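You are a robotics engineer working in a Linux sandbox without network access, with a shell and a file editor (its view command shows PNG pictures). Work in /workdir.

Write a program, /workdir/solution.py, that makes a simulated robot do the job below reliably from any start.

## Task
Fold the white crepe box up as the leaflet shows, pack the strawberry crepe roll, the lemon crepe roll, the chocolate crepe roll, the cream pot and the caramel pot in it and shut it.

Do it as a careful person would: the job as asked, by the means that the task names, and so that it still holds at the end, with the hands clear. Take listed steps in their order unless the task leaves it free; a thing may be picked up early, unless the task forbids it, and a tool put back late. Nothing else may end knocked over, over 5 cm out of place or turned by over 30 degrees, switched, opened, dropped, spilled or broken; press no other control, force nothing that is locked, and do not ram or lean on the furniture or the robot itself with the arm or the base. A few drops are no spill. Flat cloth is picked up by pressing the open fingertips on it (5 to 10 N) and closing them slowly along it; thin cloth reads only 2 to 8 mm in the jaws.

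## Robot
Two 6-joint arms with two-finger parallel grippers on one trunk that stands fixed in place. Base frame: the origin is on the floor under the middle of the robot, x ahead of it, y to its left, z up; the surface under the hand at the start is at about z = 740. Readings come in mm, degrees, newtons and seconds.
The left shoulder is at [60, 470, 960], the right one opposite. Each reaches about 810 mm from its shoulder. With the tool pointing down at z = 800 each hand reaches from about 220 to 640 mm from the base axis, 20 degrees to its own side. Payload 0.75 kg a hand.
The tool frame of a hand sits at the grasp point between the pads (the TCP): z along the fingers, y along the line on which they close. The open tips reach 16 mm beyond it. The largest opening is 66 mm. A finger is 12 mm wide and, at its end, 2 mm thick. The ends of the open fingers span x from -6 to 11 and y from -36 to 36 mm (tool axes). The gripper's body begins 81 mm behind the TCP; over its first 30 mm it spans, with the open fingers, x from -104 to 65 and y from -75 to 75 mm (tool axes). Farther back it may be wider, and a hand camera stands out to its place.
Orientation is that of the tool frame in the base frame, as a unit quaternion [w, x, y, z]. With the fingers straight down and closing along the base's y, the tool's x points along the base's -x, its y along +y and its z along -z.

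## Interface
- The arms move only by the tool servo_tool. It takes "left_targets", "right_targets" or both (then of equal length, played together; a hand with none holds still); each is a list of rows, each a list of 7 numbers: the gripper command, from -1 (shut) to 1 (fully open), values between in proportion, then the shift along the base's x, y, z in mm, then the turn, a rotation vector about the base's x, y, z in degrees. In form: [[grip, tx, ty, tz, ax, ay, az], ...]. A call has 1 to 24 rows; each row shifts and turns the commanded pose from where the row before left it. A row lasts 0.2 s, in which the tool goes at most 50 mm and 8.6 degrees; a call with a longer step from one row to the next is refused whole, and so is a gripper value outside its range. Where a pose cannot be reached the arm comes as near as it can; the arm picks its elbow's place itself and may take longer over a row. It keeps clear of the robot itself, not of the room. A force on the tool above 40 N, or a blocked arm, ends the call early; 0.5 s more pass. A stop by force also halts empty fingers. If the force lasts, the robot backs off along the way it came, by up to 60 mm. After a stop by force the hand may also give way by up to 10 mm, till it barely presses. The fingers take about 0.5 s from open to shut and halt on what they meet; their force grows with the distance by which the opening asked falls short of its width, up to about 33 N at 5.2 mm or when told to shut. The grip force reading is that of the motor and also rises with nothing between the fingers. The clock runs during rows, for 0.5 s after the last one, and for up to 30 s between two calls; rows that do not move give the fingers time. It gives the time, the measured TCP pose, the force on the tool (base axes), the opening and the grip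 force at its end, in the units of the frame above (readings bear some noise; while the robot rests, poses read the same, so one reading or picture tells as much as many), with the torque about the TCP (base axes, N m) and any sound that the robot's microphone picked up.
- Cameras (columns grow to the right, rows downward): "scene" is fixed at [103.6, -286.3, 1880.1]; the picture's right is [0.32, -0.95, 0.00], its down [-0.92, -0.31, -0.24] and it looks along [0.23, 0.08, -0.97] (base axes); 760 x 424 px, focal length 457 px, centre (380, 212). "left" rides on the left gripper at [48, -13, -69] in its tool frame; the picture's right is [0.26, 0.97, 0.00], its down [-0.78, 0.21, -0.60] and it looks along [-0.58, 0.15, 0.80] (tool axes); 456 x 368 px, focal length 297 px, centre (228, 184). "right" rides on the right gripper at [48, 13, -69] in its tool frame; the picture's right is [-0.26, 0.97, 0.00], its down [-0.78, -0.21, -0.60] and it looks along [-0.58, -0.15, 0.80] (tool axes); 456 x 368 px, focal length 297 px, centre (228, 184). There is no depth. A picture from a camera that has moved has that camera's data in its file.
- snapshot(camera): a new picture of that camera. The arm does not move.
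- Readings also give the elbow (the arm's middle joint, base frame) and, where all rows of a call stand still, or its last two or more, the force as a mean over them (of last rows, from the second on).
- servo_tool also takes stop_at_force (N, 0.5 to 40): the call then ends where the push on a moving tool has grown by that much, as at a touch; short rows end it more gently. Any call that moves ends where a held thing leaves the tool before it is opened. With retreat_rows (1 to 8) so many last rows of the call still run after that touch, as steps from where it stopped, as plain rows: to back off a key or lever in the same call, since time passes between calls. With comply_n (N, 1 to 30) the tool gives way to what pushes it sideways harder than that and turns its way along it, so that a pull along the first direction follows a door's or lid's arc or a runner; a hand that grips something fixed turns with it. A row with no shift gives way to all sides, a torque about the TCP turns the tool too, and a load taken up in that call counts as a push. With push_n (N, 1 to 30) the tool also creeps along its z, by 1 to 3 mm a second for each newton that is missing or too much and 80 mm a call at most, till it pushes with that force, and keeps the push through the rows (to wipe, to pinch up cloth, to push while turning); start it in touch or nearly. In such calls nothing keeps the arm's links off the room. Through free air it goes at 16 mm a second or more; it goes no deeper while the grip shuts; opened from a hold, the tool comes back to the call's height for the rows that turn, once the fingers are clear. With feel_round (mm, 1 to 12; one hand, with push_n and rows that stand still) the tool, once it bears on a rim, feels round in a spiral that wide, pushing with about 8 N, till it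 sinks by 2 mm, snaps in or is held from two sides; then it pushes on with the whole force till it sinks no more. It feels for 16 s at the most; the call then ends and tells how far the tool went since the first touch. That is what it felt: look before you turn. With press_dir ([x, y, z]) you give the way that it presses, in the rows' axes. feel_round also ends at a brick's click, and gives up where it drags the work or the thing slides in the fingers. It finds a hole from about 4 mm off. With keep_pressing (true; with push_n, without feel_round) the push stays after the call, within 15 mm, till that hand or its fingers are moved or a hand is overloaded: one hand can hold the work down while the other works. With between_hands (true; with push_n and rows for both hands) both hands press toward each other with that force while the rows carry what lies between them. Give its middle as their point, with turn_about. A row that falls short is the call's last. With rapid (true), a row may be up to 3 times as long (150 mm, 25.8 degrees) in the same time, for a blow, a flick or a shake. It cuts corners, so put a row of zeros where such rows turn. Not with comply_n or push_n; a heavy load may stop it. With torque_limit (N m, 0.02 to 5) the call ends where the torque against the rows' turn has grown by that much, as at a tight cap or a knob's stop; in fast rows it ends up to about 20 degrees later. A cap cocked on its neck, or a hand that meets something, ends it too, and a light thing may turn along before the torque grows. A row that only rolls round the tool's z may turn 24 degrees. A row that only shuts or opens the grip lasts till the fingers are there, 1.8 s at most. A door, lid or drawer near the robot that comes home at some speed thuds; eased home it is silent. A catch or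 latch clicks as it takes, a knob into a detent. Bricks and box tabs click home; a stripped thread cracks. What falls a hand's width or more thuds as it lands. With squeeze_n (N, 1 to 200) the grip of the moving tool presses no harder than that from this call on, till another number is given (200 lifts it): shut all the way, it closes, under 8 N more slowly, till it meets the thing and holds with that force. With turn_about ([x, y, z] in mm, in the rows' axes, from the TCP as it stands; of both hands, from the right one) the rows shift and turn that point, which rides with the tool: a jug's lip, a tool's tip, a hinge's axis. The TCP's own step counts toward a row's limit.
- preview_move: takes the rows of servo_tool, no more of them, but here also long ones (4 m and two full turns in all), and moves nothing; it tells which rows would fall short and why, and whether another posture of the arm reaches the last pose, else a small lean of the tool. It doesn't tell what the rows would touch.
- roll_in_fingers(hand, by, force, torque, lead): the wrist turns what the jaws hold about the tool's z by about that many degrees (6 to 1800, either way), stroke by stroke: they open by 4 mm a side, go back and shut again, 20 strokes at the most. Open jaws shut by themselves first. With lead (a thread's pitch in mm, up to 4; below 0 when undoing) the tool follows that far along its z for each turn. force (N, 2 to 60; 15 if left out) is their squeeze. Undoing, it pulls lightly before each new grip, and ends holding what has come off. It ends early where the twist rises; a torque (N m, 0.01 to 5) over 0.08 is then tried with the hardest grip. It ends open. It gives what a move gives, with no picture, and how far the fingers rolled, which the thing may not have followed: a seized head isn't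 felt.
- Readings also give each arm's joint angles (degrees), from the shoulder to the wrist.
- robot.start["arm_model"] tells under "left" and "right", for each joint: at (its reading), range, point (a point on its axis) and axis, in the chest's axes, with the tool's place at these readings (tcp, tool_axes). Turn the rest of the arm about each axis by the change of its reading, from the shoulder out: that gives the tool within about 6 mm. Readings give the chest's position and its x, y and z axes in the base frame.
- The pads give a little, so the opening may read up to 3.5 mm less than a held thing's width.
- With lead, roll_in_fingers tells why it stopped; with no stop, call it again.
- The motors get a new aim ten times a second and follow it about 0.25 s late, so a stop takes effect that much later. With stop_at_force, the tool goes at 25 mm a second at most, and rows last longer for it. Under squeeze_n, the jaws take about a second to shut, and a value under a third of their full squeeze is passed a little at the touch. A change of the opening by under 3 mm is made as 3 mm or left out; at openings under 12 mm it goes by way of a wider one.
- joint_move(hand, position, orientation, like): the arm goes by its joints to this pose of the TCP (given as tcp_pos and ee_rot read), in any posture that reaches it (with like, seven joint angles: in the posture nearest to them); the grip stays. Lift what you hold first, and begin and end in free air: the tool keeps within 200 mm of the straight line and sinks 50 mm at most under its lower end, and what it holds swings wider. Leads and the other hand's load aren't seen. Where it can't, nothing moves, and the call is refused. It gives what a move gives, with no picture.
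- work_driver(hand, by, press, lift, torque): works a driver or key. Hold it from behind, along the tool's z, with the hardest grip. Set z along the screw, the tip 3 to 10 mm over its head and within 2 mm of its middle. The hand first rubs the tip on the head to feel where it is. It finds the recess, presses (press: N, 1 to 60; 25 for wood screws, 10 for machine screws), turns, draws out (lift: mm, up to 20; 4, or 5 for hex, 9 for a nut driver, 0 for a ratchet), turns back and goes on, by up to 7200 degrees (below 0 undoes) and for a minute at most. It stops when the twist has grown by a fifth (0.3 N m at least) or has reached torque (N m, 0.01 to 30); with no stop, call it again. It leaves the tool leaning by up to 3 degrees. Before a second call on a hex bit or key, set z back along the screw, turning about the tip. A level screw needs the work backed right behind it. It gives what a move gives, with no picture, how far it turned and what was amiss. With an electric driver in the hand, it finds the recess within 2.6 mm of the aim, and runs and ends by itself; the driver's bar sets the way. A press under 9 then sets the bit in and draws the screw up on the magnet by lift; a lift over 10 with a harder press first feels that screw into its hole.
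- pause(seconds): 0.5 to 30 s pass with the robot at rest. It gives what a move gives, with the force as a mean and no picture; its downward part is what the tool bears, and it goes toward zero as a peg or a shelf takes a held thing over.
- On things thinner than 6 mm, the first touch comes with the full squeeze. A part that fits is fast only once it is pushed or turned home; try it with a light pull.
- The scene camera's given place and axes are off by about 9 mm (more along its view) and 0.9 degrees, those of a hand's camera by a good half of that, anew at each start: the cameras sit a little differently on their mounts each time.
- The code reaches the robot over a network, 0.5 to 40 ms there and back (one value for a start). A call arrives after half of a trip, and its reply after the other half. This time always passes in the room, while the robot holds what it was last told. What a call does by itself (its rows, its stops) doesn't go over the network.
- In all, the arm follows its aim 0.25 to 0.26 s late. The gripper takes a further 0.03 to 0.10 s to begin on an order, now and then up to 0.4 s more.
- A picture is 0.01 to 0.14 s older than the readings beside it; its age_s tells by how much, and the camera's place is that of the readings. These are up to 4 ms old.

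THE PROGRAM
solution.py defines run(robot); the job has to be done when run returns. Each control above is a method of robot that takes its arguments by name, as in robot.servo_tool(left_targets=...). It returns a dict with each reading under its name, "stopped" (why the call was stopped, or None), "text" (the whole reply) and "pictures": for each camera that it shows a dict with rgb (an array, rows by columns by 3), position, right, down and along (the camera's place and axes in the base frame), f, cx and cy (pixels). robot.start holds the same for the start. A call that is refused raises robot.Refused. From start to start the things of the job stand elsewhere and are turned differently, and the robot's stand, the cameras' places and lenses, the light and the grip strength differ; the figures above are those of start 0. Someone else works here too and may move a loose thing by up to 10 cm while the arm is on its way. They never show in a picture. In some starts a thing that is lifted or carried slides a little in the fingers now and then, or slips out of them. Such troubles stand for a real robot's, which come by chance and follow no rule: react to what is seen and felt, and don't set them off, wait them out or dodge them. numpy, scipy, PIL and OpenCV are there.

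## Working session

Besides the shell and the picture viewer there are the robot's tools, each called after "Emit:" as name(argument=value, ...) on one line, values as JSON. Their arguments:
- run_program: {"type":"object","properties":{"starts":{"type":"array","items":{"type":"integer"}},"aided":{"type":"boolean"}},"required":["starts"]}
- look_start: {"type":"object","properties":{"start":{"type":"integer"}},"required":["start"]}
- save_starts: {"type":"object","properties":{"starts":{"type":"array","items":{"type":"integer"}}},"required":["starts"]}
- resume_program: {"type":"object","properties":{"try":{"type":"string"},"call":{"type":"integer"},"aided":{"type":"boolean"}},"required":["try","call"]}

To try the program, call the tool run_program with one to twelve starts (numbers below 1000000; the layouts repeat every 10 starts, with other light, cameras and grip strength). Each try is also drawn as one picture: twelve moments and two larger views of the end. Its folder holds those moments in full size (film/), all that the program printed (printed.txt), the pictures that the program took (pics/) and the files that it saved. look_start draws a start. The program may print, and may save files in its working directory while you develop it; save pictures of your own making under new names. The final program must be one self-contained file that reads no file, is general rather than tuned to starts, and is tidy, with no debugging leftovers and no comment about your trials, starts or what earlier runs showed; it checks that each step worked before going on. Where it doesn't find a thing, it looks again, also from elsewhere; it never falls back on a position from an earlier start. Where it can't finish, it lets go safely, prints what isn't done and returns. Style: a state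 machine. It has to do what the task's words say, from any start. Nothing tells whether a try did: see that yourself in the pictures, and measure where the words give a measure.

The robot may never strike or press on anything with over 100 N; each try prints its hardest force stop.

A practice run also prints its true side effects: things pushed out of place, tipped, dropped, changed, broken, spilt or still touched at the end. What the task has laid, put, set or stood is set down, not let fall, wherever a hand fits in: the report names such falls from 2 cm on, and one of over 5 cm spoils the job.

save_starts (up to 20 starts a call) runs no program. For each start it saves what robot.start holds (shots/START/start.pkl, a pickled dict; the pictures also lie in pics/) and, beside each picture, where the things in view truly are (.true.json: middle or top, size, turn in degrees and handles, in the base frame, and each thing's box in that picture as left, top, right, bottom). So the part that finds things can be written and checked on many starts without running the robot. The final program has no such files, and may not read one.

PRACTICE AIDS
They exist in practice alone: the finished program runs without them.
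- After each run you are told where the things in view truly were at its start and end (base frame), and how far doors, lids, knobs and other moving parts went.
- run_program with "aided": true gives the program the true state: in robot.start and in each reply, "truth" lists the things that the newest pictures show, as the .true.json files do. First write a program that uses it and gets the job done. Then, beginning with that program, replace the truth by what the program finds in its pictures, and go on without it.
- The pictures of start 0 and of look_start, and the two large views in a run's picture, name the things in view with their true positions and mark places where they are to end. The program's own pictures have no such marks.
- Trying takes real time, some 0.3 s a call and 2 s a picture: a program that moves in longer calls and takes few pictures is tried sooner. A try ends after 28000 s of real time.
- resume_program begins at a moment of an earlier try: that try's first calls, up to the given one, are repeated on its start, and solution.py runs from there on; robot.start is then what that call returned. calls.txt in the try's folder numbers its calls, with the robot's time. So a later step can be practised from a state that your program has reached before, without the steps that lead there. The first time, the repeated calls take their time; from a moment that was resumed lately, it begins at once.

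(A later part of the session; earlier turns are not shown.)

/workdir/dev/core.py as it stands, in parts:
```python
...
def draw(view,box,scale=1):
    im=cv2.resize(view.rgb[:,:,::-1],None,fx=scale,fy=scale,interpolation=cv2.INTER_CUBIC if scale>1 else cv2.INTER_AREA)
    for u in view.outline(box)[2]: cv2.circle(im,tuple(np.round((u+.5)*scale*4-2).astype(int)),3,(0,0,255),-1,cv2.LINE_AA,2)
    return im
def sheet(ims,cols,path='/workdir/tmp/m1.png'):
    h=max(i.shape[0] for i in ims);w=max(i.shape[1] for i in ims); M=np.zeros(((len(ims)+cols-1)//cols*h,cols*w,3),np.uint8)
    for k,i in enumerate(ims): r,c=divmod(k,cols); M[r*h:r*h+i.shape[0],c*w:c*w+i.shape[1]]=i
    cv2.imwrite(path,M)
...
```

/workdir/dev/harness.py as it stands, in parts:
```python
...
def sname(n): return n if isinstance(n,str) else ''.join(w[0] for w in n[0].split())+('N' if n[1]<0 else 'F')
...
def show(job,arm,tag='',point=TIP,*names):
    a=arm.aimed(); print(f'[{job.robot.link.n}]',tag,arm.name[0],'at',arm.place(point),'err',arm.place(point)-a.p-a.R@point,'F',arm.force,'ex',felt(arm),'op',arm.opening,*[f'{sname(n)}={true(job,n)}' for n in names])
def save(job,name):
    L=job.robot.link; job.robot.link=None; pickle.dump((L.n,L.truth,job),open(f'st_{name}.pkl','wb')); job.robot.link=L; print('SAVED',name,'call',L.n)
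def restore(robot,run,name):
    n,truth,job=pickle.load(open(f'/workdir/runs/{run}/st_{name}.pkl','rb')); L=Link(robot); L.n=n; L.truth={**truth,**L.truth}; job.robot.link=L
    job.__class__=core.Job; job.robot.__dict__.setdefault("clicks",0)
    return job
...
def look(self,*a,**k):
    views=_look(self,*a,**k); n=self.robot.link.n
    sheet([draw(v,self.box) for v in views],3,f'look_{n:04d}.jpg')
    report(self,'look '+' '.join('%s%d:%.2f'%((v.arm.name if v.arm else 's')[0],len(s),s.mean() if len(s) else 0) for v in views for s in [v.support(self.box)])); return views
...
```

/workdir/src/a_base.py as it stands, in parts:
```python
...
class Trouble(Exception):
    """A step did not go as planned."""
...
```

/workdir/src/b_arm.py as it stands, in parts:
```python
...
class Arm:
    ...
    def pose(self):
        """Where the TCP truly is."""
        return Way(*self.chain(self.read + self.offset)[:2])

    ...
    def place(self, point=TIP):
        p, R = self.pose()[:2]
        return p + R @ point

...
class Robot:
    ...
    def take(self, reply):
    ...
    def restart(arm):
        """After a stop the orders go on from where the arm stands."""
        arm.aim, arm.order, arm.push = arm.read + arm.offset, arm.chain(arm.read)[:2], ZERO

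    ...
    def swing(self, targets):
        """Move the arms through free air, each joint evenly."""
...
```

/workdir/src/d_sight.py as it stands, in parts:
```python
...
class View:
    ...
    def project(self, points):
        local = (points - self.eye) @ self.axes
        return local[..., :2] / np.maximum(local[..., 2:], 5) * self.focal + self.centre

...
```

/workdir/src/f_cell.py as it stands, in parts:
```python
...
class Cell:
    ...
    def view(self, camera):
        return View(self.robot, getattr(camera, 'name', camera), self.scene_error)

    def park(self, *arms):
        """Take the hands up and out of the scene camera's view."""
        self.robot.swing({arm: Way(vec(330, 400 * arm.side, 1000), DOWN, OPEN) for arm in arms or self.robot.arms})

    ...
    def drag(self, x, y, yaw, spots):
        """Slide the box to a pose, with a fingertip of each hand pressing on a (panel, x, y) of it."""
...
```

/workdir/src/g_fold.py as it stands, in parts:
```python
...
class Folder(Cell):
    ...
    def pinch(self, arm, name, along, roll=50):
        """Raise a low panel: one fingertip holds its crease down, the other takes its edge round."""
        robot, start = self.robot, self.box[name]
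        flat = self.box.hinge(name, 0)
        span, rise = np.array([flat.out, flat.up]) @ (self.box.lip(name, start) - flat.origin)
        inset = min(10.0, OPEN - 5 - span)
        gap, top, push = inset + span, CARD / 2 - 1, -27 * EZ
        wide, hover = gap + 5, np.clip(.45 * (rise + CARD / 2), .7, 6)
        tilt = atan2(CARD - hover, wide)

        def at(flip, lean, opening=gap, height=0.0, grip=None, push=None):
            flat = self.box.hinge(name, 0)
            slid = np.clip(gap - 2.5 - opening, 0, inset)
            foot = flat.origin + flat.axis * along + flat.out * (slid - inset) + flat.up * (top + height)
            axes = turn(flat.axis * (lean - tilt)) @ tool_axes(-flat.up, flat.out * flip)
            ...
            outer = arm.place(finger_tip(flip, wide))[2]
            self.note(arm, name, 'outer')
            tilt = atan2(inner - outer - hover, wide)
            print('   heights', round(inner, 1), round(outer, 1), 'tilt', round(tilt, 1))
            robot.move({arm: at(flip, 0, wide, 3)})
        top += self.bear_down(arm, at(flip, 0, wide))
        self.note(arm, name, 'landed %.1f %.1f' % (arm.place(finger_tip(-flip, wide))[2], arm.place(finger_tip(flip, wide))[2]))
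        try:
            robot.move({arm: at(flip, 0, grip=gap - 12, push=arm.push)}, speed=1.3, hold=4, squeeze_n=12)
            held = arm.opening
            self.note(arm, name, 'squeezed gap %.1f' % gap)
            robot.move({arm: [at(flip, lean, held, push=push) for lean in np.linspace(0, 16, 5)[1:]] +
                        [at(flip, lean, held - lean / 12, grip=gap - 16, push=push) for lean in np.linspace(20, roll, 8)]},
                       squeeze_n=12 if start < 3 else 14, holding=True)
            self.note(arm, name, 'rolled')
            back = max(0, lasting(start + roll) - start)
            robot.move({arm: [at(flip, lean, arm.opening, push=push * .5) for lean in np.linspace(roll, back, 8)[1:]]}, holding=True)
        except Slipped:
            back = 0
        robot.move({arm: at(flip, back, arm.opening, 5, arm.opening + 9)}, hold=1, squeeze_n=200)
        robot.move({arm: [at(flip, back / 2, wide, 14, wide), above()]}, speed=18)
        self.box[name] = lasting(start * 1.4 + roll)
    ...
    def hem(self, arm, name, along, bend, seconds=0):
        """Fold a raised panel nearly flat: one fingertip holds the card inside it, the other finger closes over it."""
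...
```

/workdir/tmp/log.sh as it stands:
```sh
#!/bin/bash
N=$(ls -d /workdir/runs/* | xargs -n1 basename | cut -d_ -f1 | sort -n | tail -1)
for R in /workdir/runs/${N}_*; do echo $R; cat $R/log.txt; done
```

Emit:
resume_program(try="082_start3", call=351, aided=true)

```text
start 3: the program ran to its end; ended at 886 s after 153 calls; force stops 0; side effects: none; picture: runs/083_start3/film.png
truly, at the start (base frame, mm): white crepe box middle [446.0, 94.0, 741.0], turned -174.0 degrees; strawberry crepe roll middle [510.0, 460.0, 750.0], turned 2.0 degrees; white crepe box inside top [446.0, 93.0, 743.0], turned -174.0 degrees; lemon crepe roll middle [376.0, 347.0, 750.0], turned 18.0 degrees; chocolate crepe roll middle [641.0, -338.0, 750.0], turned 161.0 degrees; cream pot middle [482.0, -394.0, 750.0], turned 10.0 degrees; caramel pot middle [545.0, -498.0, 750.0], turned -169.0 degrees; white crepe box right side middle [319.0, 81.0, 741.0], turned to 0.0 degrees (shut 90.0, open 0.0); white crepe box right back ear middle [332.0, -51.0, 741.0], turned to 0.0 degrees (shut 90.0, open 0.0); white crepe box right lid wing middle [356.0, -181.0, 741.0], turned to 0.0 degrees (shut 90.0, open 0.0); white crepe box right front ear middle [305.0, 213.0, 741.0], turned to -0.0 degrees (shut 90.0, open 0.0); white crepe box back wall middle [460.0, -38.0, 741.0], turned to -0.0 degrees (shut 90.0, open 0.0); white crepe box front wall middle [433.0, 227.0, 741.0], turned to -0.0 degrees (shut 90.0, open 0.0); white crepe box lid middle [473.0, -166.0, 741.0], turned to 0.0 degrees (shut 90.0, open 0.0); white crepe box wall top middle [430.0, 257.0, 741.0], turned to -0.0 degrees (shut 90.0, open 0.0); white crepe box inner wall middle [427.0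, 286.0, 741.0], turned to 0.0 degrees (shut 90.0, open 0.0)
truly, at the end (base frame, mm): white crepe box middle [375.0, 105.0, 741.0], turned -173.0 degrees; strawberry crepe roll middle [510.0, 460.0, 750.0], turned 2.0 degrees; white crepe box inside top [375.0, 103.0, 743.0], turned -173.0 degrees; lemon crepe roll middle [366.0, 381.0, 750.0], turned 0.0 degrees; chocolate crepe roll middle [641.0, -338.0, 750.0], turned 161.0 degrees; cream pot middle [488.0, -395.0, 750.0], turned 8.0 degrees; caramel pot middle [545.0, -498.0, 750.0], turned -169.0 degrees; white crepe box lid flap middle [415.0, -250.0, 763.0], turned to 103.0 degrees (shut 90.0, open 0.0); white crepe box lid middle [404.0, -154.0, 741.0], turned to -0.0 degrees (shut 90.0, open 0.0); white crepe box right lid wing middle [310.0, -169.0, 763.0], turned to 95.0 degrees (shut 90.0, open 0.0); white crepe box left lid wing middle [522.0, -145.0, 742.0], turned to 0.2 degrees (shut 90.0, open 0.0); white crepe box back wall middle [390.0, -27.0, 741.0], turned to 0.0 degrees (shut 90.0, open 0.0); white crepe box left back ear middle [459.0, 7.0, 769.0], turned to 82.4 degrees (shut 90.0, open 0.0); white crepe box right back ear middle [314.0, -8.0, 769.0], turned to 85.1 degrees (shut 90.0, open 0.0); white crepe box wall top middle [363.0, 208.0, 795.0], turned to 80.5 degrees (shut 90.0, open 0.0); white crepe box front wall middle [363.0, 211.0, 768.0], turned to 89.5 degrees (shut 90.0, open 0.0)
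truly, parts that move: white crepe box right side turns from 90 (shut) to 0 (open) degrees: 0 at the start, 0 to 88.7 on the way, 88.7 at the end; white crepe box right back ear turns from 90 (shut) to 0 (open) degrees: 0 at the start, 0 to 85.5 on the way, 85.1 at the end; white crepe box right lid wing turns from 90 (shut) to 0 (open) degrees: 0 at the start, 0 to 95.3 on the way, 95 at the end; white crepe box right front ear turns from 90 (shut) to 0 (open) degrees: -0 at the start, -0 to -0 on the way, -0 at the end; white crepe box back wall turns from 90 (shut) to 0 (open) degrees: -0 at the start, -0.1 to -0 on the way, 0 at the end; white crepe box front wall turns from 90 (shut) to 0 (open) degrees: -0 at the start, -0 to 89.5 on the way, 89.5 at the end; white crepe box lid turns from 90 (shut) to 0 (open) degrees: 0 at the start, 0 to 0.1 on the way, -0 at the end; white crepe box wall top turns from 90 (shut) to 0 (open) degrees: -0 at the start, -0 to 80.9 on the way, 80.5 at the end
```

```bash
cd /workdir; tmp/log.sh | cut -c1-250 | sed 's/front=.*beN=[0-9/]*//'
```

```text
/workdir/runs/083_start3
[354 t651] look r69:0.75 box [377.1  91.5   2.8] [374.0, 93.0, 742.0] -178.0   wN=95/95 sF=86/89 feF=90/90 beF=86/83
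[358] foot r at [ 506.5 -195.4  742. ] err [-1.2 -3.  -0.2] F [ 4.3  2.4 17. ] ex [  2.8   2.3 -19. ] op 59.2 wF=0.4
[359] outer r at [ 507.3 -195.   741.9] err [-0.3 -2.7  0.2] F [-10.6  -7.2  18.7] ex [  1.9   1.7 -14.3] op 57.9 wF=0.4
   heights 742.2 739.3 tilt 2.2
[362] landed 742.1 740.0 r at [ 508.1 -195.1  741.1] err [ 0.4 -2.7 -0. ] F [10.7  5.7 34.4] ex [ -4.1  -1.9 -19.2] op 58.9 wF=0.4
[363] squeezed gap 53.4 r at [ 505.7 -195.   741.2] err [ 0.5 -2.5  0.1] F [ 9.6  5.  20. ] ex [  1.7   1.7 -26.8] op 54.1 wF=0.5
[364] rolled r at [ 492.2 -196.2  756.6] err [-4.1 -3.3 -4.1] F [-6.4 -2.2 30.5] ex [  7.4   4.5 -28.6] op 37.8 wF=0.2
[368 t669] look r67:0.75 box [376.9  90.2   3.8] [374.0, 92.0, 742.0] -176.0   wN=95/95 sF=85/89 feF=90/90 beF=88/83 wF=4/0
[370] foot r at [ 510.7 -195.5  742.2] err [-1.4 -4.  -0.3] F [ 6.9  2.5 15.9] ex [  1.1   1.5 -16.3] op 58.6 wF=0.2
[371] outer r at [ 511.5 -195.2  741.6] err [-0.4 -3.7 -0.4] F [-12.2  -6.5  17.9] ex [  2.2   2.1 -13. ] op 57.3 wF=0.2
   heights 742.1 739.2 tilt 1.7
[374] landed 742.3 740.7 r at [ 513.5 -194.3  741.5] err [ 1.4 -2.8  0.2] F [-5.4 -3.5 29.8] ex [ -3.   -1.1 -20.3] op 57.9 wF=0.2
[375] squeezed gap 53.4 r at [ 511.4 -194.3  741.7] err [ 1.9 -2.7  0.1] F [11.6  5.6 18.4] ex [ -9.4  -5.  -13. ] op 54.1 wF=1.1
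[376] rolled r at [ 497.1 -195.8  755.8] err [-3.3 -3.6 -5.3] F [-3.1  0.4 28.9] ex [  2.8   1.6 -28.4] op 34.9 wF=0.3
[380 t686] look r69:0.73 box [377.5  90.    4.8] [375.0, 92.0, 741.0] -175.0   wN=95/95 sF=86/89 feF=90/90 beF=88/83 wF=4/0
[384] foot r at [ 515.9 -190.6  742.3] err [-1.9 -1.5 -0.3] F [ 4.4  2.2 17.5] ex [  9.6   6.  -26.9] op 59.2 wF=0.3
[385] outer r at [ 517.2 -189.7  741.5] err [-0.6 -0.6 -0.5] F [-15.   -8.1  17.8] ex [  3.3   2.  -12.3] op 57.3 wF=0.3
   heights 742.3 739.2 tilt 1.8
[388] landed 742.2 740.4 r at [ 517.7 -189.9  741.3] err [-0.2 -0.7 -0. ] F [ 2.1  0.3 31.8] ex [  1.6   1.  -23. ] op 59.2 wF=0.3
[389] squeezed gap 53.4 r at [ 515.9 -190.1  741.3] err [ 0.6 -0.7 -0.1] F [ 5.8  2.1 19.8] ex [  2.3   1.6 -24.6] op 56.0 wF=0.8
[390] rolled r at [ 501.9 -191.5  756. ] err [-4.  -1.3 -5.6] F [-4.3 -0.8 29.5] ex [ 12.1   7.  -30.5] op 35.5 wF=0.3
[394 t705] look r67:0.74 box [378.3  90.9   6.2] [376.0, 92.0, 742.0] -174.0   wN=95/95 sF=83/89 feF=90/90 beF=90/83 wF=4/0
[398] foot r at [ 522.9 -185.   742.3] err [-2.5 -0.2 -0.2] F [ 8.6  4.9 13.9] ex [  2.    1.1 -17.8] op 58.6 wF=0.3
[399] outer r at [ 523.1 -184.4  741.8] err [-2.1  0.4 -0.2] F [-13.3  -8.1   5.6] ex [ 0.2 -0.2 -3.6] op 58.2 wF=0.3
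   heights 742.2 739.5 tilt 1.5
[402] landed 742.3 740.5 r at [ 522.1 -184.   741.4] err [-3.2  0.8 -0.1] F [ 4.4  2.  27.4] ex [  1.9   0.6 -26.3] op 58.2 wF=0.3
[403] squeezed gap 53.4 r at [ 521.  -184.   741.5] err [-1.8  1.1  0.1] F [12.9  6.9 12.3] ex [ -6.2  -4.3 -13. ] op 57.0 wF=1.3
[404] rolled r at [ 507.1 -186.3  756.5] err [-6.6 -0.3 -5.5] F [ 1.6  2.1 19.7] ex [ 20.5  11.9 -28.7] op 37.1 wF=0.2
[408 t723] look r70:0.74 box [378.3  89.9   7.5] [375.0, 91.0, 742.0] -173.0   wN=95/95 sF=86/89 feF=90/90 beF=90/83 wF=5/0
[410 t724] look r132:0.66 box [378.2  90.2   7.5] [375.0, 91.0, 742.0] -173.0   wN=95/95 sF=86/89 feF=91/90 beF=92/83 wF=5/0
[414] landed inset 17 bend 152 r at [ 527.2 -184.6  742. ] err [-0.6 -2.1 -0.2] F [-0.6 -2.3 19.1] ex [  0.9   0.8 -12.4] op 65.9 wF=0.2
[415] hem 60 r at [ 515.9 -186.5  742.5] err [ 1.9 -2.1  0.3] F [11.6  6.9 10.1] ex [ -0.9   0.1 -15.8] op 37.8 wF=0.1
[416] hem 90 r at [ 510.7 -188.   747.7] err [ 1.7 -2.9  0.7] F [ 8.7  5.2 11.9] ex [  1.4   1.9 -18. ] op 29.8 wF=0.1
[417] hem 130 r at [ 501.8 -189.5  748.2] err [ 1.6 -3.3  1.1] F [ 0.  -1.2 22.1] ex [ 10.7   7.9 -24.1] op 14.1 wF=0.1
[418] hem 152 r at [ 500.3 -190.1  747.4] err [ 3.  -3.5  2.5] F [ 6.   2.  19.1] ex [  7.2   5.7 -28.6] op 11.2 wF=0.1
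[419] flat r at [ 498.5 -190.6  744.5] err [ 1.3 -4.  -0.2] F [ 2.1 -0.6 18.7] ex [  9.3   6.8 -28.2] op 3.8 wF=0.1
[422 t747] look r84:0.82 box [376.7  88.9   7.3] [374.0, 90.0, 742.0] -173.0   wN=95/95 sF=85/89 feF=91/90 beF=92/83 wF=4/0
[424 t749] look r129:0.66 box [376.9  89.3   7.3] [374.0, 90.0, 742.0] -173.0   wN=95/95 sF=86/89 feF=92/90 beF=91/83 wF=5/0
[428] landed inset 17 bend 152 r at [ 525.3 -185.2  742.1] err [-0.2 -1.1 -0.1] F [-6.9 -3.9 13.3] ex [  4.9   3.4 -18.2] op 65.9 wF=0.2
[429] hem 60 r at [ 513.6 -188.   742.2] err [ 1.9 -2.2  0. ] F [13.7  6.3  6.7] ex [ -3.1  -1.2 -13.1] op 39.7 wF=0.0
[430] hem 90 r at [ 507.8 -188.9  747.2] err [ 1.2 -2.5  0.3] F [10.  6.  7.] ex [  0.4   1.2 -14.8] op 28.8 wF=0.1
[431] hem 130 r at [ 499.  -191.2  747.7] err [ 1.2 -3.6  0.5] F [ 4.4  3.6 13.5] ex [  2.5   3.2 -11.3] op 12.8 wF=0.1
[432] hem 152 r at [ 496.4 -192.3  745. ] err [ 1.4 -4.3  0.1] F [ 5.7  2.5 12.8] ex [  3.8   3.8 -18.2] op 5.1 wF=0.1
[433] flat r at [ 495.9 -192.5  745. ] err [ 1.2 -4.5  0.3] F [ 4.7  1.8 11.1] ex [  1.6   2.4 -16.9] op 4.8 wF=0.1
[436 t771] look r96:0.66 box [375.8  87.1   6.9] [373.0, 89.0, 742.0] -173.0   wN=95/95 sF=85/89 feF=92/90 beF=91/83 wF=32/0
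SAVED wF call 436
real 218.21807765960693
[438 t775] look r44:0.92 box [375.9  87.9   6.7] [373.0, 89.0, 742.0] -173.0   wN=95/95 sF=85/89 feF=92/90 beF=91/83 wF=32/0
[441] foot r at [ 418.3 -292.9  742.7] err [-2.4 -1.1  0.5] F [-8.4 -6.  24.5] ex [  5.7   2.8 -24.4] op 59.5 flap=0.3
[442] outer r at [ 418.4 -292.6  742.2] err [-2.3 -1.   0.5] F [ 4.5  1.5 13.8] ex [  5.2   2.2 -18.7] op 59.8 flap=0.3
   heights 742.6 739.9 tilt 1.9
[445] landed 742.6 741.1 r at [ 418.6 -293.1  741.8] err [-2.2 -1.4  0.6] F [-7.3 -5.2 28.2] ex [  6.1   2.9 -28.1] op 59.5 flap=0.3
[446] squeezed gap 54.4 r at [ 418.2 -290.1  741.9] err [-2.2 -0.8 -0. ] F [-7.5 -4.3 25.9] ex [  8.8   4.2 -34.5] op 52.5 flap=0.4
[447] rolled r at [ 416.6 -277.2  758.4] err [-2.9  4.6 -2.4] F [-2.7 -0.5 17.6] ex [ -0.9  -2.9 -17.8] op 39.0 flap=3.3
[451 t793] look r45:0.89 box [375.4  85.7   6.6] [373.0, 87.0, 742.0] -174.0   wN=95/95 sF=85/89 feF=92/90 beF=91/83 wF=32/0
[455] foot r at [ 416.6 -296.1  743. ] err [-2.6 -2.   0.5] F [-11.1  -5.2  25.5] ex [  5.4   2.9 -23.6] op 58.9 flap=3.3
[456] outer r at [ 416.7 -295.9  741.8] err [-2.5 -1.9 -0.1] F [ 3.5  1.3 14.4] ex [  2.1   1.  -14.8] op 59.2 flap=3.3
   heights 742.6 739.8 tilt 1.6
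[459] landed 742.5 740.9 r at [ 421.  -292.9  741.7] err [1.7 1.2 0.3] F [ 2.3 -0.2 25.4] ex [ -4.3  -2.5 -15.9] op 59.2 flap=3.3
[460] squeezed gap 54.4 r at [ 420.5 -291.3  741.8] err [ 1.5  0.3 -0. ] F [-1.4 -0.6 22.2] ex [ -4.6  -2.2 -17.4] op 55.0 flap=3.3
[461] rolled r at [ 419.5 -287.9  760.2] err [ 1.6 -5.4 -1.4] F [-1.6 -6.1 19. ] ex [ -2.6   0.7 -17.8] op 41.0 flap=54.0
[465 t812] look r43:0.93 box [375.8  89.    6.4] [373.0, 90.0, 741.0] -174.0   wN=95/95 sF=85/89 feF=92/90 beF=91/83 wF=32/0
[470] landed 742.5 745.3 r at [ 416.6 -291.1  743.9] err [-1.6 -1.4  0.3] F [-7.2 -3.8 37.8] ex [  4.6   2.6 -26.6] op 57.3 flap=20.4
[471] squeezed gap 52.0 r at [ 416.2 -287.4  743.5] err [-1.8 -0.2 -0.2] F [-7.1 -4.3 26.8] ex [  3.6   1.7 -24.6] op 49.6 flap=22.8
[472] rolled r at [ 415.8 -282.2  760. ] err [-1.2 -3.1 -0.5] F [-7.6 -7.6 24.3] ex [  6.9   4.7 -28.6] op 38.4 flap=74.1
[476 t829] look r44:0.94 box [375.1  91.3   6.6] [373.0, 92.0, 742.0] -174.0   wN=95/95 sF=85/89 feF=92/90 beF=91/82 wF=32/0
[478 t831] look r49:0.86 box [374.9  91.3   6.6] [373.0, 92.0, 742.0] -174.0   wN=95/95 sF=85/89 feF=92/90 beF=91/82 wF=32/0
[482] landed inset 23 bend 157 r at [ 416.7 -280.8  742.5] err [-1.2 -2.4  0.3] F [-2.  -1.2 20.8] ex [  1.7   1.6 -14. ] op 65.3 flap=34.0
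[483] hem 60 r at [ 415.8 -272.2  742.5] err [-0.9 -4.4  0.2] F [-7.6 -6.6 20.9] ex [  6.    5.  -23.9] op 46.1 flap=51.8
[484] hem 90 r at [ 415.1 -266.   748.5] err [-0.9 -3.7  0.7] F [-8.7 -6.3 21.6] ex [  3.4   3.  -21. ] op 34.9 flap=85.4
[485] hem 130 r at [ 414.4 -256.6  749.1] err [-0.5 -4.3  0.6] F [-7.7 -7.9 19.2] ex [  1.4   1.6 -22.9] op 17.6 flap=126.7
[486] hem 157 r at [ 414.2 -252.2  746.1] err [-0.2 -4.   0.9] F [-4.8 -6.3 18.5] ex [  4.3   3.7 -25.3] op 7.0 flap=156.6
[487] flat r at [ 414.4 -252.2  746.1] err [ 0.  -4.2  1.1] F [-8.6 -8.1 20. ] ex [  4.3   3.7 -26.5] op 7.0 flap=156.6
[490 t854] look r39:0.91 box [375.6  96.1   7.1] [374.0, 97.0, 742.0] -173.0   wN=95/95 sF=85/89 feF=92/90 beF=91/82 wF=32/0
[492 t855] look r50:0.74 box [375.5  97.    7.1] [374.0, 97.0, 742.0] -173.0   wN=95/95 sF=85/89 feF=92/90 beF=91/82 wF=31/0
[496] landed inset 44 bend 176 r at [ 415.5 -248.9  742.5] err [-2.9 -0.4  0.3] F [-3.8 -2.5 16.9] ex [  0.6  -0.2 -11. ] op 61.1 flap=86.4
[497] hem 90 r at [ 414.8 -243.8  744.2] err [-2.6 -2.7  0.4] F [-8.2 -6.3 20.2] ex [  4.    3.  -17.8] op 46.7 flap=95.5
[498] hem 130 r at [ 413.5 -232.8  754.1] err [-2.6 -2.2  1.3] F [-7.2 -8.9 16.1] ex [  3.3   2.1 -20.1] op 32.0 flap=135.4
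[499] hem 176 r at [ 414.1 -225.2  745.6] err [-0.6 -6.1  2.5] F [-3.5 -3.8 16.3] ex [  5.8   5.8 -22. ] op 4.8 flap=171.2
[500] flat r at [ 414.3 -225.1  745.6] err [-0.4 -6.2  2.7] F [ -8.5 -10.2  17.1] ex [  5.    5.2 -21.2] op 4.8 flap=171.2
[504 t886] look r45:0.86 box [366.4 101.    6.3] [375.0, 105.0, 741.0] -173.0   wN=95/95 sF=85/89 feF=92/90 beF=91/82 wF=31/0
SAVED flap call 504
real 413.1058373451233
```

```bash
cd /workdir; cat > solution.py <<'E'
import sys; sys.path.insert(0,'/workdir/dev')
from harness import *
@experiment
def run(robot):
    j=restore(robot,'080_start3','whem'); r=j.robot; L,R=r.arms; box=j.box
    r.link.n=351; r.take(robot.start); r.restart(R); r.restart(L); R.sense[:]=0; R.grip=R.opening
    box['side',FAR]=89; box['wing',NEAR]=95; box.pose[:2]=376,92; box.pose[5]=2.7
    r.swing({R:Way(vec(450,-250,900),DOWN,OPEN)})
    ims=[]
    def snap(tag):
        v=j.view(R); c=v.project(R.place()[None])[0].astype(int)
        im=draw(v,box,3)[max(0,c[1]*3-200):c[1]*3+130, :]; ims.append(cv2.resize(v.rgb[:,:,::-1],None,fx=3,fy=3,interpolation=cv2.INTER_CUBIC)[c[1]*3-200:c[1]*3+130,max(0,c[0]*3-400):c[0]*3+400]); show(j,R,tag,TIP,('wing',FAR))
    move=r.move
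    def mv(paths,**k):
        p=paths[R]
        if k.get('holding') and len(p)==12:
            snap('sq')
            for w in p[:5]: move({R:w},**k); snap('roll')
            sheet(ims,2); raise Trouble('done')
        move(paths,**k)
    r.move=mv
    j.pinch(R,('wing',FAR),30)
E
```

```text
(no output)
```

Emit:
resume_program(try="082_start3", call=351, aided=true)

```text
start 3: the program ran to its end; ended at 668 s after 23 calls; force stops 0; side effects: takeaway lid is still touched; picture: runs/084_start3/film.png
truly, at the start (base frame, mm): white crepe box middle [446.0, 94.0, 741.0], turned -174.0 degrees; strawberry crepe roll middle [510.0, 460.0, 750.0], turned 2.0 degrees; white crepe box inside top [446.0, 93.0, 743.0], turned -174.0 degrees; lemon crepe roll middle [376.0, 347.0, 750.0], turned 18.0 degrees; chocolate crepe roll middle [641.0, -338.0, 750.0], turned 161.0 degrees; cream pot middle [482.0, -394.0, 750.0], turned 10.0 degrees; caramel pot middle [545.0, -498.0, 750.0], turned -169.0 degrees; white crepe box right side middle [319.0, 81.0, 741.0], turned to 0.0 degrees (shut 90.0, open 0.0); white crepe box right back ear middle [332.0, -51.0, 741.0], turned to 0.0 degrees (shut 90.0, open 0.0); white crepe box right lid wing middle [356.0, -181.0, 741.0], turned to 0.0 degrees (shut 90.0, open 0.0); white crepe box right front ear middle [305.0, 213.0, 741.0], turned to -0.0 degrees (shut 90.0, open 0.0); white crepe box back wall middle [460.0, -38.0, 741.0], turned to -0.0 degrees (shut 90.0, open 0.0); white crepe box front wall middle [433.0, 227.0, 741.0], turned to -0.0 degrees (shut 90.0, open 0.0); white crepe box lid middle [473.0, -166.0, 741.0], turned to 0.0 degrees (shut 90.0, open 0.0); white crepe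 box wall top middle [430.0, 257.0, 741.0], turned to -0.0 degrees (shut 90.0, open 0.0); white crepe box inner wall middle [427.0, 286.0, 741.0], turned to 0.0 degrees (shut 90.0, open 0.0)
truly, at the end (base frame, mm): white crepe box middle [375.0, 93.0, 742.0], turned -177.0 degrees; strawberry crepe roll middle [510.0, 460.0, 750.0], turned 2.0 degrees; white crepe box inside top [375.0, 91.0, 743.0], turned -177.0 degrees; lemon crepe roll middle [366.0, 381.0, 750.0], turned 0.0 degrees; chocolate crepe roll middle [641.0, -338.0, 750.0], turned 161.0 degrees; cream pot middle [488.0, -395.0, 750.0], turned 8.0 degrees; caramel pot middle [545.0, -498.0, 750.0], turned -169.0 degrees; white crepe box left lid wing middle [505.0, -167.0, 741.0], turned to 0.2 degrees (shut 90.0, open 0.0); white crepe box lid middle [387.0, -168.0, 741.0], turned to 0.0 degrees (shut 90.0, open 0.0); white crepe box lid flap middle [393.0, -292.0, 742.0], turned to 0.3 degrees (shut 90.0, open 0.0); white crepe box left back ear middle [453.0, -11.0, 769.0], turned to 82.8 degrees (shut 90.0, open 0.0); white crepe box back wall middle [381.0, -41.0, 742.0], turned to -0.0 degrees (shut 90.0, open 0.0); white crepe box right lid wing middle [292.0, -176.0, 763.0], turned to 95.2 degrees (shut 90.0, open 0.0); white crepe box right back ear middle [307.0, -16.0, 769.0], turned to 85.5 degrees (shut 90.0, open 0.0); white crepe box left side middle [477.0, 97.0, 768.0], turned to 88.7 degrees (shut 90.0, open 0.0); white crepe box wall top middle [371.0, 196.0, 795.0], turned to 80.9 degrees (shut 90.0, open 0.0)
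truly, parts that move: white crepe box right side turns from 90 (shut) to 0 (open) degrees: 0 at the start, 0 to 88.7 on the way, 88.7 at the end; white crepe box right back ear turns from 90 (shut) to 0 (open) degrees: 0 at the start, 0 to 85.5 on the way, 85.5 at the end; white crepe box right lid wing turns from 90 (shut) to 0 (open) degrees: 0 at the start, 0 to 95.2 on the way, 95.2 at the end; white crepe box right front ear turns from 90 (shut) to 0 (open) degrees: -0 at the start, -0 to -0 on the way, -0 at the end; white crepe box back wall turns from 90 (shut) to 0 (open) degrees: -0 at the start, -0.1 to -0 on the way, -0 at the end; white crepe box front wall turns from 90 (shut) to 0 (open) degrees: -0 at the start, -0 to 89.5 on the way, 89.5 at the end; white crepe box lid turns from 90 (shut) to 0 (open) degrees: 0 at the start, 0 to 0 on the way, 0 at the end; white crepe box wall top turns from 90 (shut) to 0 (open) degrees: -0 at the start, -0 to 80.9 on the way, 80.9 at the end
ABORTED
```

```bash
cd /workdir; tmp/log.sh | cut -c1-250 | sed 's/front=.*beN=[0-9/]*//' | head -16
```

```text
/workdir/runs/084_start3
[354 t651] look r69:0.76 box [376.1  91.9   2.9] [374.0, 93.0, 742.0] -178.0   wN=95/95 sF=86/89 feF=90/90 beF=87/83
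[358] foot r at [ 506.5 -195.4  741.9] err [-0.7 -3.7 -0.3] F [ 5.   2.  17.2] ex [  6.8   5.1 -24.1] op 59.2 wF=0.4
[359] outer r at [ 507.7 -195.1  741.9] err [ 0.6 -3.4  0.3] F [-11.9  -6.   18.3] ex [  7.    5.2 -21. ] op 57.6 wF=0.4
   heights 742.2 739.3 tilt 2.2
[362] landed 742.1 739.9 r at [ 508.1 -195.4  741. ] err [ 1.  -3.6 -0.1] F [ 5.   2.1 34. ] ex [ -1.4   0.  -24.1] op 58.6 wF=0.4
[363] squeezed gap 53.4 r at [ 505.4 -195.3  741.4] err [ 0.8 -3.4  0.3] F [ 3.7  1.9 22.1] ex [ -1.    0.2 -24.6] op 53.4 wF=1.0
[364] sq r at [ 505.4 -195.3  741.4] err [ 0.8 -3.4  0.3] F [ 3.7  1.9 22.1] ex [ -1.    0.2 -24.6] op 53.4 wF=1.0
[366] roll r at [ 505.3 -195.3  743.1] err [ 0.6 -3.5  0.2] F [ 8.3  3.6 21. ] ex [  3.    2.8 -29.7] op 53.1 wF=5.6
[368] roll r at [ 505.  -195.5  744.7] err [ 0.5 -3.7 -0.1] F [ 7.1  3.2 22.3] ex [  3.    2.8 -29.6] op 53.1 wF=10.2
[370] roll r at [ 501.  -195.9  745.6] err [-3.3 -4.  -1.1] F [ 0.3 -0.2 25.4] ex [  3.3   2.5 -26.7] op 43.2 wF=0.2
[372] roll r at [ 499.3 -195.9  746.8] err [-4.6 -4.  -1.6] F [ 2.   2.  25.3] ex [  8.7   5.7 -31.9] op 40.0 wF=0.2
[374] roll r at [ 497.4 -195.8  747.7] err [-5.2 -3.8 -2.2] F [ 3.1  2.3 22.5] ex [  6.9   4.5 -28.7] op 36.5 wF=0.2
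rness.py", line 51, in run
    try: f(robot)
         ~^^^^^^^
```

View /workdir/tmp/m1.png

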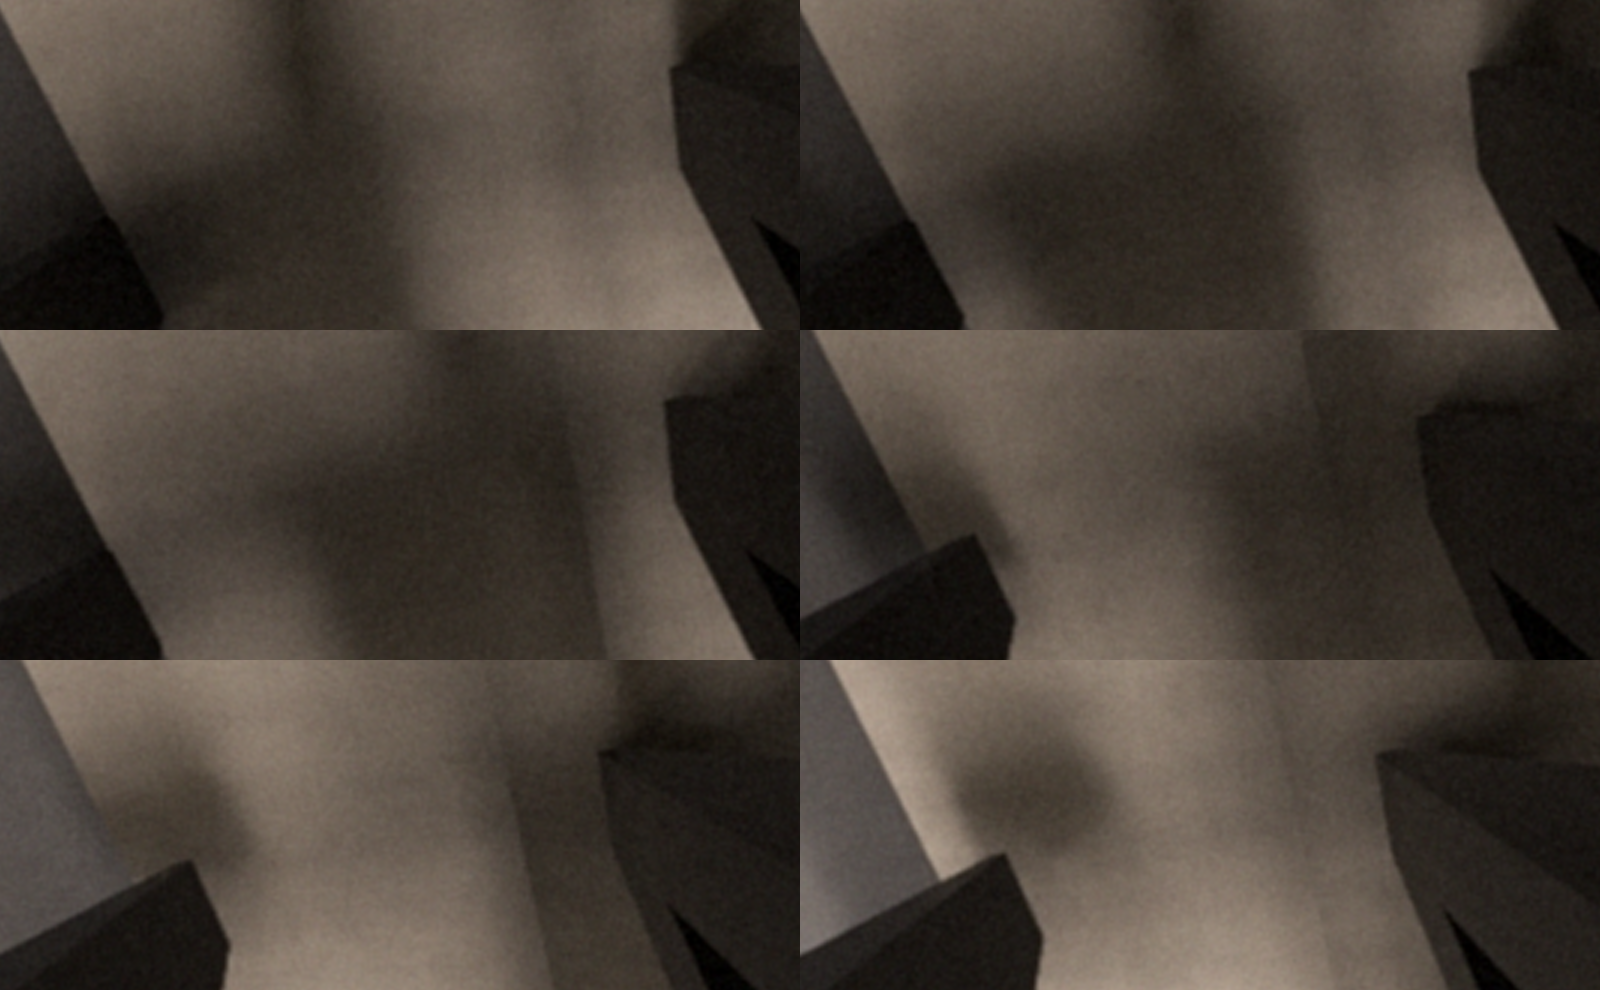

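```bash
cd /workdir; python3 - <<'E'
s=open('src/g_fold.py').read()
s=s.replace("gap, top, push = inset + span, CARD / 2 - 1, -27 * EZ","gap, top, push = inset + span, CARD / 2 - 1, -26 * EZ - 8 * flat.out")
s=s.replace("grip=gap - 12, push=arm.push)}, speed=1.3, hold=4, squeeze_n=12)","grip=gap - 12, push=push)}, speed=1.3, hold=4, squeeze_n=15)")
s=s.replace("                       squeeze_n=12 if start < 3 else 14, holding=True)","                       holding=True)")
open('src/g_fold.py','w').write(s)
E
cat > solution.py <<'E'
import sys; sys.path.insert(0,'/workdir/dev')
from harness import *
@experiment
def run(robot):
    j=restore(robot,'083_start3','flap'); r=j.robot; L,R=r.arms; box=j.box
    box['wing',FAR]=0; j.park(R); j.look('scene',shift=10)
    t0=time.time()
    for w,along in ((('wing',FAR),30),):
        for _ in range(4):
            if j.box[w]>27: break
            j.pinch(R,w,along)
        else: return
        j.hem(R,w,along,176)
        j.hem(R,w,along,176); save(j,sname(w))
        print('real',time.time()-t0)
E
```

```text
(no output)
```

Emit:
resume_program(try="083_start3", call=504, aided=true)

```text
start 3: the program ran to its end; ended at 925 s after 29 calls; force stops 1, the hardest at 41 N; side effects: takeaway lid is still touched; picture: runs/085_start3/film.png
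truly, at the start (base frame, mm): white crepe box middle [446.0, 94.0, 741.0], turned -174.0 degrees; strawberry crepe roll middle [510.0, 460.0, 750.0], turned 2.0 degrees; white crepe box inside top [446.0, 93.0, 743.0], turned -174.0 degrees; lemon crepe roll middle [376.0, 347.0, 750.0], turned 18.0 degrees; chocolate crepe roll middle [641.0, -338.0, 750.0], turned 161.0 degrees; cream pot middle [482.0, -394.0, 750.0], turned 10.0 degrees; caramel pot middle [545.0, -498.0, 750.0], turned -169.0 degrees; white crepe box right side middle [319.0, 81.0, 741.0], turned to 0.0 degrees (shut 90.0, open 0.0); white crepe box right back ear middle [332.0, -51.0, 741.0], turned to 0.0 degrees (shut 90.0, open 0.0); white crepe box right lid wing middle [356.0, -181.0, 741.0], turned to 0.0 degrees (shut 90.0, open 0.0); white crepe box right front ear middle [305.0, 213.0, 741.0], turned to -0.0 degrees (shut 90.0, open 0.0); white crepe box back wall middle [460.0, -38.0, 741.0], turned to -0.0 degrees (shut 90.0, open 0.0); white crepe box front wall middle [433.0, 227.0, 741.0], turned to -0.0 degrees (shut 90.0, open 0.0); white crepe box lid middle [473.0, -166.0, 741.0], turned to 0.0 degrees (shut 90.0, open 0.0); white crepe box wall top middle [430.0, 257.0, 741.0], turned to -0.0 degrees (shut 90.0, open 0.0); white crepe box inner wall middle [427.0, 286.0, 741.0], turned to 0.0 degrees (shut 90.0, open 0.0)
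truly, at the end (base frame, mm): white crepe box middle [370.0, 111.0, 742.0], turned -174.0 degrees; strawberry crepe roll middle [510.0, 460.0, 750.0], turned 2.0 degrees; white crepe box inside top [370.0, 109.0, 743.0], turned -174.0 degrees; lemon crepe roll middle [366.0, 381.0, 750.0], turned 0.0 degrees; chocolate crepe roll middle [641.0, -338.0, 750.0], turned 161.0 degrees; cream pot middle [488.0, -395.0, 750.0], turned 8.0 degrees; caramel pot middle [545.0, -498.0, 750.0], turned -169.0 degrees; white crepe box left lid wing middle [515.0, -140.0, 742.0], turned to 0.3 degrees (shut 90.0, open 0.0); white crepe box lid middle [397.0, -149.0, 742.0], turned to -0.0 degrees (shut 90.0, open 0.0); white crepe box lid flap middle [407.0, -245.0, 763.0], turned to 102.9 degrees (shut 90.0, open 0.0); white crepe box back wall middle [384.0, -22.0, 742.0], turned to 0.0 degrees (shut 90.0, open 0.0); white crepe box left back ear middle [454.0, 12.0, 769.0], turned to 82.3 degrees (shut 90.0, open 0.0); white crepe box right lid wing middle [303.0, -162.0, 763.0], turned to 94.9 degrees (shut 90.0, open 0.0); white crepe box right back ear middle [309.0, -2.0, 769.0], turned to 85.0 degrees (shut 90.0, open 0.0); white crepe box wall top middle [360.0, 214.0, 795.0], turned to 80.4 degrees (shut 90.0, open 0.0); white crepe box left side middle [472.0, 122.0, 768.0], turned to 88.7 degrees (shut 90.0, open 0.0)
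truly, parts that move: white crepe box right side turns from 90 (shut) to 0 (open) degrees: 0 at the start, 0 to 88.7 on the way, 88.7 at the end; white crepe box right back ear turns from 90 (shut) to 0 (open) degrees: 0 at the start, 0 to 85.5 on the way, 85 at the end; white crepe box right lid wing turns from 90 (shut) to 0 (open) degrees: 0 at the start, 0 to 95.2 on the way, 94.9 at the end; white crepe box right front ear turns from 90 (shut) to 0 (open) degrees: -0 at the start, -0 to -0 on the way, -0 at the end; white crepe box back wall turns from 90 (shut) to 0 (open) degrees: -0 at the start, -0.1 to -0 on the way, 0 at the end; white crepe box front wall turns from 90 (shut) to 0 (open) degrees: -0 at the start, -0 to 89.5 on the way, 89.5 at the end; white crepe box lid turns from 90 (shut) to 0 (open) degrees: 0 at the start, 0 to 0.1 on the way, -0 at the end; white crepe box wall top turns from 90 (shut) to 0 (open) degrees: -0 at the start, -0 to 80.9 on the way, 80.4 at the end
ABORTED
```

```bash
cd /workdir; tmp/log.sh | cut -c1-250 | sed 's/front=.*beN=[0-9/]*//' 
```

```text
/workdir/runs/085_start3
[506 t888] look s328:0.62 box [375.4 105.5   6.6] [375.0, 105.0, 741.0] -173.0   wN=89/95 sF=90/89 feF=92/90 beF=92/82
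[508 t892] look r66:0.76 box [376.8 104.4   6.9] [375.0, 105.0, 741.0] -173.0   wN=89/95 sF=89/89 feF=92/90 beF=91/82
[512] foot r at [ 524.9 -170.1  742.1] err [-2.5 -0.7 -0.2] F [ 6.3  2.9 11.8] ex [ -0.1  -0.1 -14. ] op 58.9 wF=0.2
[513] outer r at [ 525.  -169.3  742. ] err [-2.3  0.1  0.3] F [-14.   -7.7   3.3] ex [-3.2 -2.3  0.4] op 58.6 wF=0.2
   heights 742.2 739.4 tilt 2.1
[516] landed 742.2 740.0 r at [ 526.6 -171.2  741.1] err [-0.8 -1.8 -0.1] F [ 1.2 -0.3 28. ] ex [ -0.8  -0.2 -24.9] op 58.6 wF=0.2
[517] squeezed gap 53.4 r at [ 522.9 -167.7  741.6] err [-2.   2.   0.4] F [2.3 0.8 0. ] ex [-3.1 -1.5 -5.7] op 41.3 wF=1.5
[518] rolled r at [ 513.9 -169.3  756.1] err [-6.8  0.9  0.2] F [-2.6 -4.6 30.3] ex [ -0.4   2.4 -25.6] op 35.5 wF=0.2
[522 t910] look r66:0.76 box [371.8 106.5   5.9] [369.0, 109.0, 742.0] -174.0   wN=89/95 sF=90/89 feF=92/90 beF=92/82 wF=6/0
[526] foot r at [ 515.7 -172.3  742.9] err [-1.5 -2.2 -0.1] F [ 4.2  1.5 18.9] ex [ -1.3  -0.5 -13.8] op 58.9 wF=0.2
[527] outer r at [ 516.4 -171.6  741. ] err [-0.7 -1.5 -1.4] F [-15.2  -9.5  10.3] ex [-0.2  0.1 -3.6] op 57.6 wF=0.2
   heights 742.2 739.1 tilt 0.9
[530] landed 742.1 741.2 r at [ 518.2 -171.   741.6] err [ 1.  -0.9 -0.1] F [ 2.5 -0.3 32.8] ex [ -1.5  -0.6 -22.4] op 58.6 wF=0.2
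[531] squeezed gap 53.3 r at [ 516.3 -171.4  741.9] err [ 1.6 -1.   0.2] F [8.1 3.5 9.3] ex [-7.4 -2.3 -9.6] op 54.4 wF=0.3
[532] rolled r at [ 502.9 -173.5  755.5] err [-2.2 -2.2 -5.5] F [ 3.9 -0.3 25.7] ex [ -3.3   1.8 -20.9] op 33.9 wF=0.2
!! 533 ['stopped in row 3 (right hand): the force on the tool passed its limit at 41 N (the readings are from after the stop); the commanded pose is now the measured one']
lution.py", line 11, in run
    j.pinch(R,w,along)
    ~~~~~~~^^^^^^^^^^^
  File "/workdir/src/g_fold.py", line 84, in pinch
    robot.move({arm: [at(flip, lean, arm.opening, push=push * .5) for lean in np.linspace(roll, back, 8)[1:]]}, holding=True)
    ~~~~~~~~~~^^^^^^^^^^^^^^^^^^^^^^^^^^^^^^^^^^^^^^^^^^^^^^^^^^^^^^^^^^^^^^^^^^^^^^^^^^^^^^^^^^^^^^^^^^^^^^^^^^^^^^^^^^^^^^^
  File "/workdir/src/b_arm.py", line 238, in move
    self.play({arm: path + path[-1:] * hold for arm, path in steps.items()}, **options)
    ~~~~~~~~~^^^^^^^^^^^^^^^^^^^^^^^^^^^^^^^^^^^^^^^^^^^^^^^^^^^^^^^^^^^^^^^^^^^^^^^^^^
  File "/workdir/src/b_arm.py", line 212, in play
    raise Trouble(f'the move was stopped: {why}')
core.Trouble: the move was stopped: stopped in row 3 (right hand): the force on the tool passed its limit at 41 N (the readings are from after the stop); the commanded pose is now the measured one
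```

```bash
cd /workdir; cat > solution.py <<'E'
import sys; sys.path.insert(0,'/workdir/dev')
from harness import *
@experiment
def run(robot):
    j=restore(robot,'083_start3','flap'); r=j.robot; L,R=r.arms; box=j.box
    box['wing',FAR]=0; box.pose[:2]=375,105
    j.drag(360,25,0,{L:('base',0,10),R:('lid',0,-260)}); j.park(L); j.look('scene',R,shift=10)
    t0=time.time()
    for w,along in ((('wing',FAR),30),):
        for _ in range(4):
            if j.box[w]>27: break
            j.pinch(R,w,along)
        else: return
        j.hem(R,w,along,176)
        j.hem(R,w,along,176); save(j,sname(w))
        print('real',time.time()-t0)
E
```

```text
(no output)
```

Emit:
resume_program(try="083_start3", call=504, aided=true)

```text
start 3: the program ran to its end; ended at 1001 s after 73 calls; force stops 0; side effects: none; picture: runs/086_start3/film.png
truly, at the start (base frame, mm): white crepe box middle [446.0, 94.0, 741.0], turned -174.0 degrees; strawberry crepe roll middle [510.0, 460.0, 750.0], turned 2.0 degrees; white crepe box inside top [446.0, 93.0, 743.0], turned -174.0 degrees; lemon crepe roll middle [376.0, 347.0, 750.0], turned 18.0 degrees; chocolate crepe roll middle [641.0, -338.0, 750.0], turned 161.0 degrees; cream pot middle [482.0, -394.0, 750.0], turned 10.0 degrees; caramel pot middle [545.0, -498.0, 750.0], turned -169.0 degrees; white crepe box right side middle [319.0, 81.0, 741.0], turned to 0.0 degrees (shut 90.0, open 0.0); white crepe box right back ear middle [332.0, -51.0, 741.0], turned to 0.0 degrees (shut 90.0, open 0.0); white crepe box right lid wing middle [356.0, -181.0, 741.0], turned to 0.0 degrees (shut 90.0, open 0.0); white crepe box right front ear middle [305.0, 213.0, 741.0], turned to -0.0 degrees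 (shut 90.0, open 0.0); white crepe box back wall middle [460.0, -38.0, 741.0], turned to -0.0 degrees (shut 90.0, open 0.0); white crepe box front wall middle [433.0, 227.0, 741.0], turned to -0.0 degrees (shut 90.0, open 0.0); white crepe box lid middle [473.0, -166.0, 741.0], turned to 0.0 degrees (shut 90.0, open 0.0); white crepe box wall top middle [430.0, 257.0, 741.0], turned to -0.0 degrees (shut 90.0, open 0.0); white crepe box inner wall middle [427.0, 286.0, 741.0], turned to 0.0 degrees (shut 90.0, open 0.0)
truly, at the end (base frame, mm): white crepe box middle [353.0, 26.0, 742.0], turned -180.0 degrees; strawberry crepe roll middle [510.0, 460.0, 750.0], turned 2.0 degrees; white crepe box inside top [353.0, 24.0, 743.0], turned -180.0 degrees; lemon crepe roll middle [366.0, 381.0, 750.0], turned 0.0 degrees; chocolate crepe roll middle [641.0, -338.0, 750.0], turned 161.0 degrees; cream pot middle [488.0, -395.0, 750.0], turned 8.0 degrees; caramel pot middle [545.0, -498.0, 750.0], turned -169.0 degrees; white crepe box left lid wing middle [449.0, -239.0, 762.0], turned to 97.5 degrees (shut 90.0, open 0.0); white crepe box lid middle [354.0, -235.0, 741.0], turned to 0.0 degrees (shut 90.0, open 0.0); white crepe box lid flap middle [355.0, -332.0, 763.0], turned to 102.8 degrees (shut 90.0, open 0.0); white crepe box left back ear middle [426.0, -81.0, 769.0], turned to 82.2 degrees (shut 90.0, open 0.0); white crepe box back wall middle [354.0, -107.0, 742.0], turned to -0.0 degrees (shut 90.0, open 0.0); white crepe box right lid wing middle [259.0, -240.0, 763.0], turned to 94.7 degrees (shut 90.0, open 0.0); white crepe box right back ear middle [281.0, -80.0, 769.0], turned to 84.9 degrees (shut 90.0, open 0.0); white crepe box left side middle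 [455.0, 26.0, 768.0], turned to 88.7 degrees (shut 90.0, open 0.0); white crepe box wall top middle [352.0, 129.0, 795.0], turned to 80.3 degrees (shut 90.0, open 0.0)
truly, parts that move: white crepe box right side turns from 90 (shut) to 0 (open) degrees: 0 at the start, 0 to 88.7 on the way, 88.7 at the end; white crepe box right back ear turns from 90 (shut) to 0 (open) degrees: 0 at the start, 0 to 85.1 on the way, 84.9 at the end; white crepe box right lid wing turns from 90 (shut) to 0 (open) degrees: 0 at the start, 0 to 95 on the way, 94.7 at the end; white crepe box right front ear turns from 90 (shut) to 0 (open) degrees: -0 at the start, -0 to -0 on the way, -0 at the end; white crepe box back wall turns from 90 (shut) to 0 (open) degrees: -0 at the start, -0.5 to 0.1 on the way, -0 at the end; white crepe box front wall turns from 90 (shut) to 0 (open) degrees: -0 at the start, -0 to 89.5 on the way, 89.5 at the end; white crepe box lid turns from 90 (shut) to 0 (open) degrees: 0 at the start, -0.1 to 0.4 on the way, 0 at the end; white crepe box wall top turns from 90 (shut) to 0 (open) degrees: -0 at the start, -0 to 80.5 on the way, 80.3 at the end
```

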